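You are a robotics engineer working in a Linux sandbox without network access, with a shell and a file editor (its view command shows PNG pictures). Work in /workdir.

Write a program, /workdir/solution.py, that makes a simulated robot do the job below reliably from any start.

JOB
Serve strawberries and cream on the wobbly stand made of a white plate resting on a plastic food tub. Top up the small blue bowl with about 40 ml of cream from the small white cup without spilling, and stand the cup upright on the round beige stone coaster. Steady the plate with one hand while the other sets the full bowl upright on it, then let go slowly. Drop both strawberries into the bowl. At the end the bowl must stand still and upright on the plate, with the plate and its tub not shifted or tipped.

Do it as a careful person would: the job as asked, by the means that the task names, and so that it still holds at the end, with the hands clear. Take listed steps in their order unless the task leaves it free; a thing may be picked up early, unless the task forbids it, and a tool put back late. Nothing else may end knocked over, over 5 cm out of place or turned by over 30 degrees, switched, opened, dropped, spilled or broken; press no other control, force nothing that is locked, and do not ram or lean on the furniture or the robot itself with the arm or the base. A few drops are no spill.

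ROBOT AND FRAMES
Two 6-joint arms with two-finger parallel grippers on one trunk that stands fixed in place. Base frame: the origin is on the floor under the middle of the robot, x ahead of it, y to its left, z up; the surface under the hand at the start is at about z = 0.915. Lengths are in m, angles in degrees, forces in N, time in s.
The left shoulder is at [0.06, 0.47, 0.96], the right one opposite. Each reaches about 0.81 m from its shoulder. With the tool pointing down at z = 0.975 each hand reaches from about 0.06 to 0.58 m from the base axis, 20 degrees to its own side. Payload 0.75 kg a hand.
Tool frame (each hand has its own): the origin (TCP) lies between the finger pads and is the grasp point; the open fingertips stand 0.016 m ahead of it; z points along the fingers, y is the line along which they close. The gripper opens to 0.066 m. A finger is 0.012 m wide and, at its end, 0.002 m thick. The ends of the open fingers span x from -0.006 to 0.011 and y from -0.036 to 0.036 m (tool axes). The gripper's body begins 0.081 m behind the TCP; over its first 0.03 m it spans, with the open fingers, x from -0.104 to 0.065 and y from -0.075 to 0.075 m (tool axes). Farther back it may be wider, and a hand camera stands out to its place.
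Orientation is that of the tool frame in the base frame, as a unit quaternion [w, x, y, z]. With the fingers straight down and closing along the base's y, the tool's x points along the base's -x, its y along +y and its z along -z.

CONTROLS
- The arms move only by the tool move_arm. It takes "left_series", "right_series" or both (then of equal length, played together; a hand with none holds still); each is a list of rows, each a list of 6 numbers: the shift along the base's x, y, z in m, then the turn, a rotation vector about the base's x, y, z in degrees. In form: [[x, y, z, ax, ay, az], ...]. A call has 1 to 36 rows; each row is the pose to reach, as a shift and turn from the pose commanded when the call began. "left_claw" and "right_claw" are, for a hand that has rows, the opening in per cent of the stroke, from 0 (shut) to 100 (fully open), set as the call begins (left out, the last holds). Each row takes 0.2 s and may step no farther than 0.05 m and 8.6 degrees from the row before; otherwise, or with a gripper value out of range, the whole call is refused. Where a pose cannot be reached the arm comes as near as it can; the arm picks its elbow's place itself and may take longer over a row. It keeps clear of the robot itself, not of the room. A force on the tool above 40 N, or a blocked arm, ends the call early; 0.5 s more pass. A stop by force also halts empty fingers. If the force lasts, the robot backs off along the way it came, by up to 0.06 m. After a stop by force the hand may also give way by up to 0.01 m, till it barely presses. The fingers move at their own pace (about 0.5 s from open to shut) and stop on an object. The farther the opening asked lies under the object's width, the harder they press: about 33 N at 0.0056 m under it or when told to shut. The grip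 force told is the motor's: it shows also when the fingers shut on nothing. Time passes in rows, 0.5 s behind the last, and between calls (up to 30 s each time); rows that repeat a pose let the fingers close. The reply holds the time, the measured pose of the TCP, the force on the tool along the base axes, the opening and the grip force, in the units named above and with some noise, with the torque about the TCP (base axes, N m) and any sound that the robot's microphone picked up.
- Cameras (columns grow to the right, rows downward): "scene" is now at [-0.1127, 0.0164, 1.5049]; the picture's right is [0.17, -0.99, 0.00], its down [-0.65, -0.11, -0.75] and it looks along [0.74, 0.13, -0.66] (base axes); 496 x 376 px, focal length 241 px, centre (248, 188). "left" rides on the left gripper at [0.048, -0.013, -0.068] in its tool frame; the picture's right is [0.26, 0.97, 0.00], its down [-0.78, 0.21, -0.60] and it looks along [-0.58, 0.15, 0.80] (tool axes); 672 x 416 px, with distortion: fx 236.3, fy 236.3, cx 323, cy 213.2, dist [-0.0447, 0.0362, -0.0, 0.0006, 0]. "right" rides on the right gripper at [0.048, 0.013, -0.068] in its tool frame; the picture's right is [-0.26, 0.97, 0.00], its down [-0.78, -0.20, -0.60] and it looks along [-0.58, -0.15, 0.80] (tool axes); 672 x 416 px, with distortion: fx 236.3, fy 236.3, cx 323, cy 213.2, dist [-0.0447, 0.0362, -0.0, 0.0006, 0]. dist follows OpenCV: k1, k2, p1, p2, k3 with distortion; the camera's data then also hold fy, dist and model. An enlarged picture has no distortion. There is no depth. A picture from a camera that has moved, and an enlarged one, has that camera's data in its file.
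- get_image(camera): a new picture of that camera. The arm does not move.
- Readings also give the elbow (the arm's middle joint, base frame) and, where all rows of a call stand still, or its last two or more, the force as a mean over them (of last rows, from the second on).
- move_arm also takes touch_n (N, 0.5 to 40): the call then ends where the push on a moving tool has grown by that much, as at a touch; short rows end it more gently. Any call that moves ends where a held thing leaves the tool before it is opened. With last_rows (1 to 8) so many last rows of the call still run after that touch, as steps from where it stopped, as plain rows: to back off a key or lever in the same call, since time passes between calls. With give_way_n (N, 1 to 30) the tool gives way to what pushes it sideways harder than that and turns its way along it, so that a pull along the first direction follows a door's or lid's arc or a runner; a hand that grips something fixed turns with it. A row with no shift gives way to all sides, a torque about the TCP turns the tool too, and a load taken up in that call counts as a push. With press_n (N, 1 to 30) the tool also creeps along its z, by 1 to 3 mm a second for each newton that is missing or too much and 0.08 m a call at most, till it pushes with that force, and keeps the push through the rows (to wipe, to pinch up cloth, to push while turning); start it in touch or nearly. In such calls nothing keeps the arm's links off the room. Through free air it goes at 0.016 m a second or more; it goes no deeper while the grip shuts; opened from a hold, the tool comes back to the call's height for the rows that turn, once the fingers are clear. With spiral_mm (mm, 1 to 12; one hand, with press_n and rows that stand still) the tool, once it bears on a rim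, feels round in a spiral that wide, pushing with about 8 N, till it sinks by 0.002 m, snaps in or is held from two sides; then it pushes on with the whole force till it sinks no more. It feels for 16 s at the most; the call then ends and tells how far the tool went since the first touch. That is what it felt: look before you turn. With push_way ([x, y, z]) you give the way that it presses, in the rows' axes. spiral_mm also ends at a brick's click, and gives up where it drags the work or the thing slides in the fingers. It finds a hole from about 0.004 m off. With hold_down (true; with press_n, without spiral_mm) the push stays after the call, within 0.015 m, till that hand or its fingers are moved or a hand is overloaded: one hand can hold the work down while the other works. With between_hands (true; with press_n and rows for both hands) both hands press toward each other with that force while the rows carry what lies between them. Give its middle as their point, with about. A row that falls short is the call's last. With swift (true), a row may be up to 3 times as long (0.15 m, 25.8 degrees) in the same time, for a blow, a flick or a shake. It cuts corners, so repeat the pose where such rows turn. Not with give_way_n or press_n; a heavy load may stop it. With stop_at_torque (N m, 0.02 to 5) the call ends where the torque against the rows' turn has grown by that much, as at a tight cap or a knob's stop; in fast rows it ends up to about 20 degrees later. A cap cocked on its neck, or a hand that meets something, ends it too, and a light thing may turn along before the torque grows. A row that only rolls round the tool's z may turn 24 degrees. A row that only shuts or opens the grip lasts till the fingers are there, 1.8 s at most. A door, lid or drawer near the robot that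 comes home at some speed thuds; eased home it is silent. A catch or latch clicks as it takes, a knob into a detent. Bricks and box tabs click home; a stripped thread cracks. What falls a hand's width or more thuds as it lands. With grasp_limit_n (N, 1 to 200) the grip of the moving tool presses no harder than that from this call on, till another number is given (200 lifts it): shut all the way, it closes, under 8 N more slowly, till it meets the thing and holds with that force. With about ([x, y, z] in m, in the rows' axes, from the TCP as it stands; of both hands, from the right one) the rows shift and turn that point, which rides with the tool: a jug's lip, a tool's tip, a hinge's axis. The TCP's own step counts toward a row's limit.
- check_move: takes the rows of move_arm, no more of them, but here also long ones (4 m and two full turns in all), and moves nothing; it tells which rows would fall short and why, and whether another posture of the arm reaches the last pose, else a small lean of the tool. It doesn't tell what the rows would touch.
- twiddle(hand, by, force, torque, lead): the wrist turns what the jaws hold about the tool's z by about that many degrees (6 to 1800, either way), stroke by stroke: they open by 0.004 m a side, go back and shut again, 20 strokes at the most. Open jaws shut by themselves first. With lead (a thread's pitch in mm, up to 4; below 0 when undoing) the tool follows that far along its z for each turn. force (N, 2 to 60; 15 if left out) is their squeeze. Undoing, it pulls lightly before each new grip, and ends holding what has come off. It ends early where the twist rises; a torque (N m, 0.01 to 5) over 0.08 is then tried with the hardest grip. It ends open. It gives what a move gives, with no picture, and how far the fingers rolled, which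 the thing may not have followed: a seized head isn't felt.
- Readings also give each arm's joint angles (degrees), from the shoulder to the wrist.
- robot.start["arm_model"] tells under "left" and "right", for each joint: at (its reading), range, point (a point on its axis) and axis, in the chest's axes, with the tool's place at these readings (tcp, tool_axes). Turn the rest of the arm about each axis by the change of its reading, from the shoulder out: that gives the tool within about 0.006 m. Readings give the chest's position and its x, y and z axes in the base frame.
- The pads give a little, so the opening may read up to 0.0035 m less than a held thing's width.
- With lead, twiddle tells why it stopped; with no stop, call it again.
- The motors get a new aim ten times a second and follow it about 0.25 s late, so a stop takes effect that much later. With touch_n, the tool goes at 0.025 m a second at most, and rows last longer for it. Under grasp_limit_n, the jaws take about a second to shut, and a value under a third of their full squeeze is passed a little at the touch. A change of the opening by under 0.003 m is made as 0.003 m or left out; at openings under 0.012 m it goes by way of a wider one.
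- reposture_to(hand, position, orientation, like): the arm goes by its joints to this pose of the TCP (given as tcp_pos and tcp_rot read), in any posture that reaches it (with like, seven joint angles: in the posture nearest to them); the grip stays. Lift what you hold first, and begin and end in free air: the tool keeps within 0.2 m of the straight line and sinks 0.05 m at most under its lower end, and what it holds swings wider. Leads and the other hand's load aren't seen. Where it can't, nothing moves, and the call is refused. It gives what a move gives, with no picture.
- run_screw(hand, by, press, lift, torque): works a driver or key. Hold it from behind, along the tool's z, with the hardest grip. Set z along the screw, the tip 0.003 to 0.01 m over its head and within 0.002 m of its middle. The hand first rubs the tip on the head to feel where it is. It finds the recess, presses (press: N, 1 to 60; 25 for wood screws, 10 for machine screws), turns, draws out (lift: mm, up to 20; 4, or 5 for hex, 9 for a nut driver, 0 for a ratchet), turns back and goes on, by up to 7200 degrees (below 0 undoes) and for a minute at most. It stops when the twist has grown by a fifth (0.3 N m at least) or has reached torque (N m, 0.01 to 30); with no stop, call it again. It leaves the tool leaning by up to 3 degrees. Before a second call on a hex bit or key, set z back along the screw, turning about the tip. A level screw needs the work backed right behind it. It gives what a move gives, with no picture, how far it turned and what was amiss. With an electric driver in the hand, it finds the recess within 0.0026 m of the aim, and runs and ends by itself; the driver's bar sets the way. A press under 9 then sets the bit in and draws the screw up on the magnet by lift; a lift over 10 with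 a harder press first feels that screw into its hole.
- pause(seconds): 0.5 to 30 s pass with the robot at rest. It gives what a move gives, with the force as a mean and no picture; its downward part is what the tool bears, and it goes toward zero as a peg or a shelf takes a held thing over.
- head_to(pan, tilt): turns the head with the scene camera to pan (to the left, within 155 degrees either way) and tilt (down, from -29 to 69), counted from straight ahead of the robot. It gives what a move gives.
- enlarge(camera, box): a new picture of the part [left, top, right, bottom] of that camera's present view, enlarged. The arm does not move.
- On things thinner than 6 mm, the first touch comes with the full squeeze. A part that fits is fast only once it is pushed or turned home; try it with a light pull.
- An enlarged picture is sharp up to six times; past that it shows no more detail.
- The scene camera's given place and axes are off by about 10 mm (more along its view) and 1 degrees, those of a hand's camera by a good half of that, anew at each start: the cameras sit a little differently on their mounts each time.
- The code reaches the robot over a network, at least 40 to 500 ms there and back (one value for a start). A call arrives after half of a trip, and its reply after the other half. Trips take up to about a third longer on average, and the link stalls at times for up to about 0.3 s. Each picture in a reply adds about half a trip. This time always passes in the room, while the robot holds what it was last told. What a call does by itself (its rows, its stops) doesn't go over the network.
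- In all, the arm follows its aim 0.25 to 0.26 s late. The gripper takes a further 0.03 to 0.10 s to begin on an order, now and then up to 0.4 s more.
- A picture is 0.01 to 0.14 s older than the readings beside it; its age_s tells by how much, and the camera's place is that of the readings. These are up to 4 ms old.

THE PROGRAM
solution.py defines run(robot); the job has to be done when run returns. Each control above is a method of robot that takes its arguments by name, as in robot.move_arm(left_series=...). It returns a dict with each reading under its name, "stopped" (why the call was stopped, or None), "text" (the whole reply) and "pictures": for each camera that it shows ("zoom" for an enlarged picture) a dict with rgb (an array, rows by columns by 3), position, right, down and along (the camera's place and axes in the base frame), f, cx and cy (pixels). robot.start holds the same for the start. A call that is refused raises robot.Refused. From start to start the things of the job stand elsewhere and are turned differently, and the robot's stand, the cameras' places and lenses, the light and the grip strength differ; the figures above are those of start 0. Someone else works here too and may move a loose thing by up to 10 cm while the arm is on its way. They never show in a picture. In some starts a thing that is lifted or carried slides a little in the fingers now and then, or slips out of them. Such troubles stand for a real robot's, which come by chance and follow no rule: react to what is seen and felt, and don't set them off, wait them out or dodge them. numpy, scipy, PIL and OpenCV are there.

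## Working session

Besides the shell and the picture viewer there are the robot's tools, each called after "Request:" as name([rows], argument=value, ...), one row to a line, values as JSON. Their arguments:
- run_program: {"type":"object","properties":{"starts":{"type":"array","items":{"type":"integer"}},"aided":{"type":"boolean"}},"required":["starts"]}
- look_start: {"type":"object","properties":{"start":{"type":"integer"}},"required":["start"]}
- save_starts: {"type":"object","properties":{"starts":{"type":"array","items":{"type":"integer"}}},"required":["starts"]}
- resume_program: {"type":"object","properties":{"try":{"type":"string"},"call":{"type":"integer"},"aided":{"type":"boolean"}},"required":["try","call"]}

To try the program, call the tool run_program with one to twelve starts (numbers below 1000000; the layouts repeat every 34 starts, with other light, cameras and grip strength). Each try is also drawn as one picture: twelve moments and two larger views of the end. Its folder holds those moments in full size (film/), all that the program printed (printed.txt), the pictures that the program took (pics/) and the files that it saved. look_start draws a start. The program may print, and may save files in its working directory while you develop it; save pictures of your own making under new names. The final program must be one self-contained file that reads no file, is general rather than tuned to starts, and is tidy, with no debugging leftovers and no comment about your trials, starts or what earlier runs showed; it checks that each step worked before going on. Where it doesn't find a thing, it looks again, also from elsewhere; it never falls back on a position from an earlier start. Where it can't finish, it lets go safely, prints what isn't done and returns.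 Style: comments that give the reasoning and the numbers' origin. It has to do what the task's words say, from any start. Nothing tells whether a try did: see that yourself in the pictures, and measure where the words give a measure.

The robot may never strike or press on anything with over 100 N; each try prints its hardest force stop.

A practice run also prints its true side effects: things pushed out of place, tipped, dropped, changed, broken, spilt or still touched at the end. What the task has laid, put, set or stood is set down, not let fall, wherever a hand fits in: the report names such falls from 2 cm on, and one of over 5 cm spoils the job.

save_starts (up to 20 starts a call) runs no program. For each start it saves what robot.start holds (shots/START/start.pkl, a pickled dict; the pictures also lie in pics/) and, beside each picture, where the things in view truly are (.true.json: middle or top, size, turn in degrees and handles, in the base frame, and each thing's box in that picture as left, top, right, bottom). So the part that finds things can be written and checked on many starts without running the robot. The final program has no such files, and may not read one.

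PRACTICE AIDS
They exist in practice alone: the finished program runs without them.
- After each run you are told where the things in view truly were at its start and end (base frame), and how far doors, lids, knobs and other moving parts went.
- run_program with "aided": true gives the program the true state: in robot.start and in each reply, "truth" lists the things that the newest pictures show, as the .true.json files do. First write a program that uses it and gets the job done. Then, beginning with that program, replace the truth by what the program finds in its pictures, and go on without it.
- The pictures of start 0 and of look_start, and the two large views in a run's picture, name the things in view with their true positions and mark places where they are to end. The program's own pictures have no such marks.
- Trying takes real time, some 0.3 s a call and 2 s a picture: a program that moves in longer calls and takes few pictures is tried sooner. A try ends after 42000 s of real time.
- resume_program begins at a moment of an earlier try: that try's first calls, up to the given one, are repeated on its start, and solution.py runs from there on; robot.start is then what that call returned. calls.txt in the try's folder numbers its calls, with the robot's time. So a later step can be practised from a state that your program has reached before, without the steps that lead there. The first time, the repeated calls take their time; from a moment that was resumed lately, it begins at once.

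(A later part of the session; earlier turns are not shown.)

```bash
cd /workdir; n=$(grep -n REFUSED runs/020_start4/log.txt | head -1 | cut -d: -f1); sed -n "$((n-14)),$((n+14))p" runs/020_start4/log.txt | cut -c1-210; grep -n -i -m2 -B4 "refus\|farther" runs/020_start4/calls.txt | cut -c1-600
```

```text
[ 260.2 c160]   f075 fit_load sup 0.84 seen 0.73 exp 0.39 score 0.15/0.09 chi 18 d [ 7.4  1.5 -9.9] [-0.6 10.8  3.8]
[ 260.2 c160]   f076 fit_load sup 0.75 seen 0.75 exp 0.58 score 0.15/0.10 chi 9 d [ 4.5  1.9 -7.9] [-1.   1.9  2.9]
[ 260.2 c160]   f077 fit_load sup 0.84 seen 0.75 exp 0.75 score 0.15/0.15 chi 0 d [-0.3 -0.1  0.3] [-0.7  0.8  1. ]
[ 260.2 c160]   f078 fit_load sup 0.76 seen 0.65 exp 0.68 score 0.18/0.09 chi 16 d [-5.1 -2.5  7.8] [-4.4  7.9  2.5]
[ 260.2 c160]   f079 fit_load sup 0.82 seen 0.64 exp 0.62 score 0.15/0.08 chi 6 d [0.4 0.9 8. ] [-2.1 -3.2  0.1]
[ 260.2 c160]   f080 fit_load sup 0.88 seen 0.46 exp 0.35 score 0.11/0.09 chi 10 d [-7.9  1.  -7.5] [-0.6 -5.9  1.9]
[ 260.2 c160]   f081 fit_load sup 0.78 seen 0.61 exp 0.48 score 0.11/0.08 chi 17 d [ -2.9   3.4 -10.9] [-2.4  1.2  3. ]
[ 260.2 c160]   f082 fit_load sup 0.69 seen 0.79 exp 0.62 score 0.14/0.10 chi 19 d [  5.8   4.3 -11.5] [-1.   0.2 -0. ]
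[ 260.2 c160]   f083 fit_load sup 0.63 seen 0.73 exp 0.73 score 0.09/0.09 chi 0 d [ 0.2 -0.4  0.7] [0.1 0.3 0. ]
[ 260.2 c160]   f084 fit_load sup 0.69 seen 0.76 exp 0.67 score 0.14/0.09 chi 18 d [-10.2   4.   -4.8] [-2.5 -6.4 -0.1]
[ 260.2 c160]     load 0.004 slid 0.0 firm True [ 28.5 -37.7  52.6] foot [ 520.5 -280.   928.8] axis [-19.4  -8.1]
[ 263.0 c161]       truth meal bowl [ 491. -294.  957.] tilt 25
[ 263.0 c161]       truth food tub [510. -89. 945.] tilt 0
[ 263.0 c161]     line r to [ 488.6 -251.3  983. ] [33. 57.] miss [-15.6  -8.1  -6. ] [  8.2 -19.8  -0.3]
[ 263.0 c162] REFUSED move_arm row 1 steps farther than a row can; nothing moved
[ 263.0 c162] == take_stock (real 1061)
[ 263.8 c164]   f085 fit_load sup 0.88 seen 0.65 exp 0.66 score 0.21/0.20 chi 2 d [-1.2 -1.2 -1.1] [-1.8  1.   1.2]
[ 263.8 c164]   f086 fit_load sup 0.89 seen 0.75 exp 0.54 score 0.19/0.10 chi 14 d [ 8.4  1.4 -9.3] [-0.5  8.3  2.6]
[ 263.8 c164]   f087 fit_load sup 0.82 seen 0.66 exp 0.61 score 0.16/0.09 chi 4 d [ 3.1 -0.7 -3.3] [-0.9  6.2  1.9]
[ 263.8 c164]   f088 fit_load sup 0.88 seen 0.65 exp 0.66 score 0.21/0.20 chi 2 d [-1.2 -1.2 -1.1] [-1.8  1.   1.2]
[ 263.8 c164]   f089 fit_load sup 0.79 seen 0.55 exp 0.64 score 0.14/0.10 chi 6 d [-3.8 -0.9  7.3] [-1.5 -4.6 -0.7]
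[ 263.8 c164]   f090 fit_load sup 0.70 seen 0.63 exp 0.53 score 0.10/0.08 chi 8 d [5.6 2.8 1.2] [-3.1 -1.1  1.2]
[ 263.8 c164]   f091 fit_load sup 0.74 seen 0.68 exp 0.44 score 0.15/0.11 chi 28 d [ -3.5   3.1 -17.7] [ 0.4 11.   0. ]
[ 263.8 c164]   f092 fit_load sup 0.57 seen 0.63 exp 0.57 score 0.08/0.08 chi 15 d [  3.    3.9 -11.2] [ 0.1 -0.8  0.3]
[ 263.8 c164]   f093 fit_load sup 0.88 seen 0.65 exp 0.67 score 0.21/0.10 chi 7 d [ 3.9 -1.4  6.9] [-2.1  1.   1.4]
[ 263.8 c164]   f094 fit_load sup 0.69 seen 0.76 exp 0.68 score 0.14/0.09 chi 23 d [ -7.3   4.  -13.9] [ 0.6 -1.1 -0.6]
[ 263.8 c164]   f095 fit_load sup 0.72 seen 0.62 exp 0.54 score 0.10/0.07 chi 19 d [-8.   1.1 -7.9] [ 5.3 -8.9 -2.6]
[ 263.8 c164]     load 0.004 slid 0.9 firm True [ 28.2 -38.6  53.2] foot [ 521.1 -281.2  928.9] axis [-21.6  -6.7]
[ 263.8 c165] REFUSED move_arm row 1 steps farther than a row can; nothing moved
```

```bash
cd /workdir; n=$(grep -n "TROUBLE" runs/020_start33/log.txt | head -1 | cut -d: -f1); sed -n "1,$((n+34))p" runs/020_start33/log.txt | grep -v " f0" | cut -c1-170; echo ======; n=$(grep -n "has been moved" runs/020_start6/log.txt | head -1 | cut -d: -f1); sed -n "$((n-10)),$((n+1))p" runs/020_start6/log.txt | cut -c1-170; grep "located straw\|truth hulled" runs/020_start6/log.txt | head -12 | cut -c1-140
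```

```text
[   0.0 c0] INJECT plan ['bowl_high', 'cup_high']
[   0.0 c0] == survey (real 0)
[  13.7 c10]     located plate True [415.6 -37.6 978. ] vs truth [5.6 2.4]
[  13.7 c12]     located coaster True [ 577.9 -167.6  915. ] vs truth [7.9 2.4]
[  13.7 c14]     located bowl True [ 420.1 -178.   915. ] vs truth [7.1 2. ]
[  13.7 c16]     located cup True [ 615.5 -370.6  915. ] vs truth [7.5 2.4]
[  13.7 c18]     located strawberry True [378.4 325.4 915. ] vs truth [8.4 5.4]
[  13.7 c20]     located strawberry True [409.1 204.3 915. ] vs truth [9.1 4.3]
[  13.7 c22]     tv [  -3.6 -305.8] head [0.3 4.8 4. ] [ 0.8 -0.4  0.4]
[  13.7 c22] == top_up_bowl (real 68)
[  13.7 c22] == read_level bowl  (real 68)
[  13.7 c23]     look_into bowl 0.026884396022701755
[  13.7 c23]     LEVEL bowl 26.88
[  13.7 c23] == read_level cup  (real 70)
[  13.7 c24]     look_into cup 0.031099314216867482
[  13.7 c24]     LEVEL cup 31.10
[  13.7 c24] == make_room_to_pour (real 71)
[  13.7 c24] == take_cup (real 73)
[  13.7 c24] == introduce right (real 73)
[  13.7 c24] == overlook right plate (real 73)
[  13.7 c24]     pick merit 0.74
[  24.9 c25]     grip r 0.0660 -> 0.066 0.0 tcp [ 197.7 -521.3 1141.9]
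[  31.4 c26]     travel r to [ 294.2 -140.7 1149.3] [53. 80.] q [55.  5. 67. -0. 98.  2.] miss [0.1 0.2 1.1] learnt [[0.1, 0.1], [-0.1, 0.0]]
[  31.4 c30]     r error [ 8.2 -3.8  1.4] [-0.2 -0.2 -0.1  1.   0.7  1.1] tcp [ 299.8 -144.3 1153.6] [58. 80.]
[  31.4 c30] TROUBLE in pick there is no room for the hand
[  31.4 c30] == take_stock (real 107)
[  31.4 c30] == tuck left (real 107)
[  31.4 c30] == tuck right (real 107)
[  41.4 c31]     travel r to [ 206.4 -524.1 1144.6] [-21.  90.] q [-20. -37. 106.   0. 111.   0.] miss [ 1.  -0.1 -0.5] learnt [[-0.1, 0.1], [-0.2, 0.0]]
[  41.4 c32]     located plate True [415.5 -37.6 978. ] vs truth [5.5 2.4]
[  41.4 c33]     located coaster True [ 578.3 -167.8  915. ] vs truth [8.3 2.2]
[  41.4 c34]     located bowl True [ 420.  -177.9  915. ] vs truth [7.  2.1]
[  41.4 c35]     located cup True [ 615.2 -370.4  915. ] vs truth [7.2 2.6]
[  41.4 c36]     located strawberry True [378.3 325.4 915. ] vs truth [8.3 5.4]
[  41.4 c37]     located strawberry True [409.1 204.4 915. ] vs truth [9.1 4.4]
[  41.4 c37] == top_up_bowl (real 138)
[  41.4 c37] == make_room_to_pour (real 138)
[  41.4 c37] == take_cup (real 140)
[  41.4 c37] == introduce right (real 140)
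[  41.4 c37]     pick merit -7.04
[  41.4 c37] == approach right cup     (real 142)
[  48.9 c38]     grip r 0.0660 -> 0.066 0.1 tcp [ 206.9 -523.9 1143.3]
[  61.6 c40]     travel r to [ 572.6 -314.9 1004.6] [-52.  39.] q [ 35.  31.  71. -52.  80.  98.] miss [-0.5  1.8 -2.3] learnt [[-0.1, 0.0], [-0.1, -0.1]]
[  61.6 c43]     r error [10.4 -2.4  1.3] [-0.  -0.  -0.1  1.3  0.4 -0.2] tcp [ 573.2 -309.3 1000.5] [-52.  39.]
[  66.7 c44]     line r to [ 589.2 -336.5  982.6] [-52.  39.] miss [-0.1  0.8  0.3] [0.1 0.2 0.3]
[  66.7 c45]     r error [10.5 -2.7  1. ] [ 0.  -0.  -0.   1.2  0.3 -0.2] tcp [ 588.7 -335.8  983.1] [-52.  39.]
[  70.0 c46]     line r to [ 601.  -351.9  966.9] [-52.  39.] miss [-0.5 -0.2 -0.1] [-0.1 -0.1 -0.1]
[  70.0 c47]     r error [ 8.9 -4.4  1.4] [-0.1  0.1 -0.2  1.4 -0.4  0. ] tcp [ 600.4 -353.8  966.2] [-52.  39.]
[  72.2 c48]     line r to [ 601.  -351.9  966.9] [-52.  39.] miss [0.5 1.2 1.4] [ 0.2 -0.3  0.1]
======
[ 527.6 c318] == bring_berry strawberry (real 1792)
[ 527.6 c318] == tuck left (real 1793)
[ 527.6 c318] == take_berry right strawberry (real 1793)
[ 527.6 c318] == introduce right (real 1793)
[ 527.6 c318]     pick merit -0.17
[ 527.6 c318] == approach right strawberry     (real 1793)
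[ 529.3 c319]     grip r 0.0520 -> 0.0519 0.0 tcp [ 234.9 -544.7 1148.3]
[ 539.5 c321]     travel r to [ 488.8    9.8 1000.8] [52. 45.] q [52. 30. 70.  1. 35. -1.] miss [-0.1 -0.7  0.9] learnt [[-0.2, -0.0], [0.2, 0.1]]
[ 539.5 c322]   f195 review_straw sup 0.18 seen 0.98 exp 1.00 score 0.04/0.00 chi 1 d [34.8 -7.1  0.2] 
[ 539.5 c324]   f196 seek_straw sup 0.90 seen 1.00 exp 1.00 score 0.35/0.35 chi 0 d [ 0.6 -4.  -1.2] 
[ 539.5 c324] TROUBLE in approach the strawberry has been moved
[ 539.5 c324] == take_stock (real 1825)
[  12.3 c19]     located strawberry True [499.2 183.7 915. ] vs truth [29.2 13.7]
[  12.3 c21]     located strawberry True [529.5  62.9 915. ] vs truth [29.5 12.9]
[ 133.9 c88]     located strawberry True [499.4 183.8 915. ] vs truth [29.4 13.8]
[ 133.9 c89]     located strawberry True [529.5  62.8 915. ] vs truth [29.5 12.8]
[ 422.0 c269]       truth hulled strawberry [471. 171. 933.] tilt 0
[ 426.6 c271]       truth hulled strawberry [ 448.  190. 1017.] tilt 0
[ 432.4 c272]       truth hulled strawberry [444.  90. 980.] tilt 0
[ 434.2 c273]       truth hulled strawberry [444.  92. 953.] tilt 0
[ 435.4 c274]       truth hulled strawberry [444.  91. 952.] tilt 0
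[ 436.6 c275]       truth hulled strawberry [444.  91. 955.] tilt 0
[ 438.2 c276]       truth hulled strawberry [444.  90. 942.] tilt 0
[ 440.3 c277]       truth hulled strawberry [444.  91. 933.] tilt 0
```

```bash
cd /workdir; n=$(grep -n "== take_bowl" runs/020_start4/log.txt | head -1 | cut -d: -f1); m=$(grep -n REFUSED runs/020_start4/log.txt | head -1 | cut -d: -f1); sed -n "$n,${m}p" runs/020_start4/log.txt | grep -v "review_" | cut -c1-200; sed -n 150,166p runs/020_start4/calls.txt | cut -c1-330
```

```text
[ 222.7 c139] == take_bowl  (real 789)
[ 222.7 c139] == introduce right (real 789)
[ 222.7 c139]     pick merit -0.00
[ 222.7 c139] == approach right bowl     (real 790)
[ 224.5 c140]     grip r 0.0240 -> 0.0243 0.0 tcp [ 222.  -520.8 1143.1]
[ 229.6 c141]     travel r to [ 452.4 -264.7 1042.6] [25. 59.] q [ 30.  -7. 106.  -4.  50.  -7.] miss [0.6 1.3 3.5] learnt [[-0.1, -0.1], [0.0, -0.3]]
[ 229.6 c145]   f060 sight_bowl sup 0.93 seen 0.96 exp 0.99 score 0.31/0.31 chi 0 d [0.4 0.1 1.5] [ 0.   0.1 -0.2  0.1  1.  -0.2]
[ 229.6 c145]     r error [23.2  1.4  0.9] [ 0.3  0.4 -0.4  2.1  1.4 -1.7] tcp [ 452.2 -263.8 1046.8] [25. 60.]
[ 232.5 c146]     line r to [ 466.4 -258.3 1016.9] [25. 59.] miss [0.7 0.9 2. ] [-0.1 -0.2  0.2]
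[ 232.5 c147]   f061 sight_bowl sup 0.96 seen 0.90 exp 0.90 score 0.28/0.28 chi 0 d [-0.4 -0.6 -0.3] [-0.   0.  -0.   0.2 -0.2 -0. ]
[ 232.5 c147]     r error [22.8  0.8  0.6] [ 0.2  0.4 -0.4  2.2  1.3 -1.7] tcp [ 467.5 -257.  1018.8] [25. 59.]
[ 234.7 c148]     line r to [ 478.1 -252.9  995.4] [25. 59.] miss [ 0.3  0.1 -0.1] [ 0.  -0.3 -0.1]
[ 234.7 c149]   f062 sight_bowl sup 0.98 seen 0.85 exp 0.85 score 0.27/0.27 chi 0 d [ 0.3  0.7 -0. ] [ 0.  -0.1  0.  -0.   0.1  0.2]
[ 234.7 c149]     r error [23.2  1.5  0.6] [ 0.3  0.3 -0.4  2.2  1.3 -1.5] tcp [ 479.  -252.   995.7] [25. 59.]
[ 236.6 c150]     line r to [ 489.7 -247.6  973.9] [25. 59.] miss [-0.7 -0.4  0. ] [0.1 0.  0.1]
[ 238.4 c151]       truth meal bowl [ 498. -291.  947.] tilt 2
[ 238.4 c151]     grip r 0.0000 -> 0.0043 29.0 tcp [ 489.4 -247.6  974.2]
[ 239.2 c153]       truth meal bowl [ 498. -290.  947.] tilt 2
[ 239.2 c153]   f063 fit_load sup 0.86 seen 0.68 exp 0.69 score 0.20/0.20 chi 1 d [ 0.  -1.4  1. ] [-0.6  0.5  0.2]
[ 239.2 c153]   f064 fit_load sup 0.90 seen 0.76 exp 0.49 score 0.19/0.09 chi 11 d [10.7  1.2 -4.9] [1.3 4.5 1. ]
[ 239.2 c153]   f065 fit_load sup 0.82 seen 0.66 exp 0.57 score 0.18/0.09 chi 5 d [ 4.4 -2.2  2.3] [-0.8  5.6  1.2]
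[ 239.2 c153]   f066 fit_load sup 0.86 seen 0.68 exp 0.69 score 0.20/0.20 chi 1 d [ 0.  -1.4  1. ] [-0.6  0.5  0.2]
[ 239.2 c153]   f067 fit_load sup 0.84 seen 0.68 exp 0.66 score 0.17/0.10 chi 4 d [-5.  -1.7  0.5] [-1.4 -5.2 -0.4]
[ 239.2 c153]   f068 fit_load sup 0.68 seen 0.55 exp 0.54 score 0.09/0.07 chi 5 d [6.  1.4 4.6] [0.3 1.7 0.3]
[ 239.2 c153]   f069 fit_load sup 0.85 seen 0.67 exp 0.32 score 0.15/0.09 chi 14 d [ -1.5   0.1 -13.1] [ 3.2  0.1 -1.9]
[ 239.2 c153]   f070 fit_load sup 0.77 seen 0.68 exp 0.57 score 0.12/0.08 chi 27 d [  9.    5.5 -11.7] [-0.1 -0.8  0.7]
[ 239.2 c153]   f071 fit_load sup 0.72 seen 0.80 exp 0.64 score 0.16/0.10 chi 25 d [ -6.7   2.1 -17. ] [ 1.3  8.1 -0.4]
[ 239.2 c153]   f072 fit_load sup 0.78 seen 0.73 exp 0.70 score 0.16/0.12 chi 4 d [-3.3 -2.  -0.6] [-1.9 -3.3  0.2]
[ 239.2 c153]   f073 fit_load sup 0.69 seen 0.57 exp 0.57 score 0.09/0.07 chi 3 d [1.4 1.4 3.1] [ 0.8 -6.5 -0.2]
[ 239.2 c153]     load 0.0043 slid 0.0 firm False [ 40.9 -35.6  49.6] foot [ 507.9 -288.   916.2] axis [20.1 14.2]
[ 246.3 c154]       truth meal bowl [ 497. -290.  950.] tilt 9
[ 252.1 c155]       truth meal bowl [ 497. -290.  954.] tilt 18
[ 257.9 c156]       truth meal bowl [ 492. -293.  957.] tilt 24
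[ 257.9 c156]       truth side plate [510. -89. 988.] tilt 0
[ 257.9 c156]     line r to [ 476.6 -256.1  979.6] [31. 34.] miss [-1.6 -3.4 -2.7] [-1.6  1.8 -1.4]
[ 258.6 c157]     line r to [ 476.6 -256.1  979.6] [31. 34.] miss [-2.5 -2.  -2.5] [-1.3  1.5 -0.9]
[ 259.4 c158]     line r to [ 476.6 -256.1  979.6] [31. 34.] miss [-2.8 -2.4 -2.7] [-1.5  1.6 -0.9]
[ 260.2 c159]       truth meal bowl [ 491. -293.  957.] tilt 24
[ 260.2 c159]     line r to [ 476.6 -256.1  979.6] [31. 34.] miss [-3.2 -2.8 -2.5] [-1.5  1.6 -0.9]
[ 260.2 c160]   f074 fit_load sup 0.84 seen 0.75 exp 0.75 score 0.15/0.15 chi 0 d [-0.3 -0.1  0.3] [-0.7  0.8  1. ]
[ 260.2 c160]   f075 fit_load sup 0.84 seen 0.73 exp 0.39 score 0.15/0.09 chi 18 d [ 7.4  1.5 -9.9] [-0.6 10.8  3.8]
[ 260.2 c160]   f076 fit_load sup 0.75 seen 0.75 exp 0.58 score 0.15/0.10 chi 9 d [ 4.5  1.9 -7.9] [-1.   1.9  2.9]
[ 260.2 c160]   f077 fit_load sup 0.84 seen 0.75 exp 0.75 score 0.15/0.15 chi 0 d [-0.3 -0.1  0.3] [-0.7  0.8  1. ]
[ 260.2 c160]   f078 fit_load sup 0.76 seen 0.65 exp 0.68 score 0.18/0.09 chi 16 d [-5.1 -2.5  7.8] [-4.4  7.9  2.5]
[ 260.2 c160]   f079 fit_load sup 0.82 seen 0.64 exp 0.62 score 0.15/0.08 chi 6 d [0.4 0.9 8. ] [-2.1 -3.2  0.1]
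[ 260.2 c160]   f080 fit_load sup 0.88 seen 0.46 exp 0.35 score 0.11/0.09 chi 10 d [-7.9  1.  -7.5] [-0.6 -5.9  1.9]
[ 260.2 c160]   f081 fit_load sup 0.78 seen 0.61 exp 0.48 score 0.11/0.08 chi 17 d [ -2.9   3.4 -10.9] [-2.4  1.2  3. ]
[ 260.2 c160]   f082 fit_load sup 0.69 seen 0.79 exp 0.62 score 0.14/0.10 chi 19 d [  5.8   4.3 -11.5] [-1.   0.2 -0. ]
[ 260.2 c160]   f083 fit_load sup 0.63 seen 0.73 exp 0.73 score 0.09/0.09 chi 0 d [ 0.2 -0.4  0.7] [0.1 0.3 0. ]
[ 260.2 c160]   f084 fit_load sup 0.69 seen 0.76 exp 0.67 score 0.14/0.09 chi 18 d [-10.2   4.   -4.8] [-2.5 -6.4 -0.1]
[ 260.2 c160]     load 0.004 slid 0.0 firm True [ 28.5 -37.7  52.6] foot [ 520.5 -280.   928.8] axis [-19.4  -8.1]
[ 263.0 c161]       truth meal bowl [ 491. -294.  957.] tilt 25
[ 263.0 c161]       truth food tub [510. -89. 945.] tilt 0
[ 263.0 c161]     line r to [ 488.6 -251.3  983. ] [33. 57.] miss [-15.6  -8.1  -6. ] [  8.2 -19.8  -0.3]
[ 263.0 c162] REFUSED move_arm row 1 steps farther than a row can; nothing moved
150 236.6 s move_arm
151 238.4 s move_arm
152 239.2 s move_arm
153 239.2 s enlarge
154 246.3 s move_arm
155 252.1 s move_arm
156 257.9 s move_arm
157 258.6 s move_arm
158 259.4 s move_arm
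159 260.2 s move_arm
160 260.2 s enlarge
161 263.0 s move_arm
162 263.8 s move_arm
163 263.9 s enlarge
164 266.3 s move_arm
165 266.3 s enlarge
166 267.3 s move_arm
```

```bash
cd /workdir; n=$(grep -n "== add_berry" runs/020_start6/log.txt | sed -n 1p | cut -d: -f1); sed -n "$n,\$p" runs/020_start6/log.txt | grep "==\|truth hulled\|located straw\|_straw\|look_into\|TROUBLE" | cut -c1-150 | head -70
```

```text
[ 401.8 c257] == add_berry (real 1455)
[ 401.8 c257] == bring_berry strawberry (real 1455)
[ 401.8 c257] == tuck right (real 1456)
[ 401.8 c257] == take_berry left strawberry (real 1456)
[ 401.8 c257] == introduce left (real 1456)
[ 401.8 c257] == approach left strawberry     (real 1456)
[ 410.0 c260]   f176 review_straw sup 0.91 seen 1.00 exp 1.00 score 0.35/0.35 chi 0 d [ 0.  -0.1 -1.3] 
[ 410.0 c261]   f177 review_straw sup 0.92 seen 1.00 exp 1.00 score 0.35/0.35 chi 0 d [ 0.   0.1 -1.2] 
[ 410.0 c262]   f178 sight_straw sup 1.00 seen 1.00 exp 1.00 score 0.37/0.14 chi 1 d [-2.4  6.4 -1.6] [ 0.1 -0.1 -0.3  0.3 -1.6 -0.7]
[ 413.5 c264]   f179 sight_straw sup 1.00 seen 1.00 exp 1.00 score 0.36/0.36 chi 1 d [ 1.6  0.6 -0.4] [-0.   0.1 -0.  -0.1 -0.3  0.1]
[ 416.2 c267]   f180 sight_straw sup 1.00 seen 1.00 exp 1.00 score 0.36/0.36 chi 0 d [-0.1  0.2 -0.2] [-0.   0.   0.  -0.1 -0.1  0. ]
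[ 422.0 c269]       truth hulled strawberry [471. 171. 933.] tilt 0
[ 426.6 c271]       truth hulled strawberry [ 448.  190. 1017.] tilt 0
[ 426.6 c271] == set_down left    (real 1523)
[ 432.4 c272]       truth hulled strawberry [444.  90. 980.] tilt 0
[ 434.2 c273]       truth hulled strawberry [444.  92. 953.] tilt 0
[ 435.4 c274]       truth hulled strawberry [444.  91. 952.] tilt 0
[ 436.6 c275]       truth hulled strawberry [444.  91. 955.] tilt 0
[ 438.2 c276]       truth hulled strawberry [444.  90. 942.] tilt 0
[ 440.3 c277]       truth hulled strawberry [444.  91. 933.] tilt 0
[ 450.8 c282] == tuck left (real 1587)
[ 458.0 c283] == take_berry right strawberry (real 1604)
[ 458.0 c284]   f181 locate_straw sup 0.89 seen 1.00 exp 1.00 score 0.34/0.34 chi 0 d [-1.   2.5 -1.2] 
[ 458.0 c284]     located strawberry True [472.6 104.  915. ] vs truth [28.6 13. ]
[ 458.0 c284] == introduce right (real 1604)
[ 458.0 c284] == approach right strawberry     (real 1604)
[ 469.5 c288]   f182 review_straw sup 0.89 seen 0.63 exp 0.67 score 0.21/0.21 chi 0 d [-0.4 -1.  -0.1] 
[ 469.5 c289]   f183 review_straw sup 0.00 seen 0.00 exp 0.00 score 0.00/0.00 chi 0 d [0. 0. 0.] 
[ 469.5 c291]   f184 sight_straw sup 1.00 seen 1.00 exp 1.00 score 0.38/0.33 chi 13 d [-19.4   3.6   6.1] [ 3.9  0.7  0.2  0.8 -1.6 -0.4]
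[ 474.6 c293]   f185 sight_straw sup 1.00 seen 1.00 exp 1.00 score 0.36/0.35 chi 0 d [ 0.5 -0.2  0.5] [-0.2  0.  -0.   0.8  0.3  0.1]
[ 476.4 c295]   f186 sight_straw sup 0.99 seen 1.00 exp 1.00 score 0.36/0.36 chi 0 d [0.8 1.5 0.3] [-0.1 -0.1 -0.   0.5  0.4  0.1]
[ 483.3 c298]       truth hulled strawberry [499.  51. 933.] tilt 1
[ 484.2 c299]       truth hulled strawberry [499.  51. 934.] tilt 1
[ 488.0 c300]       truth hulled strawberry [451.   8. 994.] tilt 1
[ 488.0 c300] == drop_berry right (real 1681)
[ 496.0 c301]       truth hulled strawberry [ 538. -232. 1096.] tilt 20
[ 499.7 c303]       truth hulled strawberry [ 505. -191. 1070.] tilt 21
[ 501.7 c305]       truth hulled strawberry [ 500. -190. 1053.] tilt 20
[ 502.9 c306]       truth hulled strawberry [ 491. -198. 1014.] tilt 74
[ 505.5 c307]       truth hulled strawberry [ 491. -197. 1014.] tilt 73
[ 505.5 c307] == tuck right (real 1734)
[ 512.2 c308] == introduce right (real 1750)
[ 512.2 c308] == overlook right bowl (real 1750)
[ 518.8 c317] == tuck right (real 1776)
[ 527.6 c318]     look_into bowl True
[ 527.6 c318] == add_berry (real 1792)
[ 527.6 c318] == bring_berry strawberry (real 1792)
[ 527.6 c318] == tuck left (real 1793)
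[ 527.6 c318] == take_berry right strawberry (real 1793)
[ 527.6 c318] == introduce right (real 1793)
[ 527.6 c318] == approach right strawberry     (real 1793)
[ 539.5 c322]   f195 review_straw sup 0.18 seen 0.98 exp 1.00 score 0.04/0.00 chi 1 d [34.8 -7.1  0.2] 
[ 539.5 c324]   f196 seek_straw sup 0.90 seen 1.00 exp 1.00 score 0.35/0.35 chi 0 d [ 0.6 -4.  -1.2] 
[ 539.5 c324] TROUBLE in approach the strawberry has been moved
[ 539.5 c324] == take_stock (real 1825)
[ 539.5 c324] == tuck left (real 1825)
[ 539.5 c324] == tuck right (real 1825)
[ 559.6 c347]   f208 locate_straw sup 0.85 seen 1.00 exp 1.00 score 0.33/0.32 chi 0 d [-0.   0.3 -1.2] 
[ 559.6 c347]     located strawberry True [472.6 104.3 915. ] vs truth [28.6 13.3]
[ 559.6 c347] == add_berry (real 1881)
[ 559.6 c347] == bring_berry strawberry (real 1881)
[ 559.6 c347] == tuck left (real 1881)
[ 559.6 c347] == take_berry right strawberry (real 1881)
[ 559.6 c347] == introduce right (real 1881)
[ 559.6 c347] == approach right strawberry     (real 1881)
[ 572.3 c351]   f209 review_straw sup 0.89 seen 1.00 exp 1.00 score 0.34/0.34 chi 0 d [ 0.2 -0.2 -1.2] 
[ 572.3 c352]   f210 sight_straw sup 0.98 seen 1.00 exp 1.00 score 0.37/0.03 chi 1 d [ 4.2  4.5 -1.1] [-1.   0.3 -0.1 -1.  -2.4  0.4]
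[ 575.6 c354]   f211 sight_straw sup 0.99 seen 1.00 exp 1.00 score 0.37/0.37 chi 0 d [ 1.6  3.2 -0.3] [-0.1 -0.1 -0.   0.4  0.6 -0.5]
[ 580.8 c359]   f212 sight_straw sup 1.00 seen 1.00 exp 1.00 score 0.37/0.37 chi 0 d [0.4 0.6 0.1] [-0.1 -0.  -0.  -0.1  0.2  0.1]
[ 591.6 c363]       truth hulled strawberry [417.  31. 997.] tilt 0
```

```bash
cd /workdir && wc -l dev/p*.py && cat dev/build.sh
```

```text
  238 dev/p1_geom.py
  476 dev/p2_vision.py
  376 dev/p3_robot.py
  188 dev/p4_map.py
  685 dev/p5_job.py
 1963 total
#!/bin/bash
# build.sh [final|inject]
cd /workdir/dev
if [ "$1" = final ]; then cat p[1-5]_*.py > ../solution.py; elif [ "$1" = inject ]; then cat p[1-5]_*.py wrap.py inject.py > ../solution.py; else cat p[1-5]_*.py wrap.py > ../solution.py; fi
python3 -m py_compile ../solution.py && wc -l ../solution.py; rm -rf ../__pycache__
```

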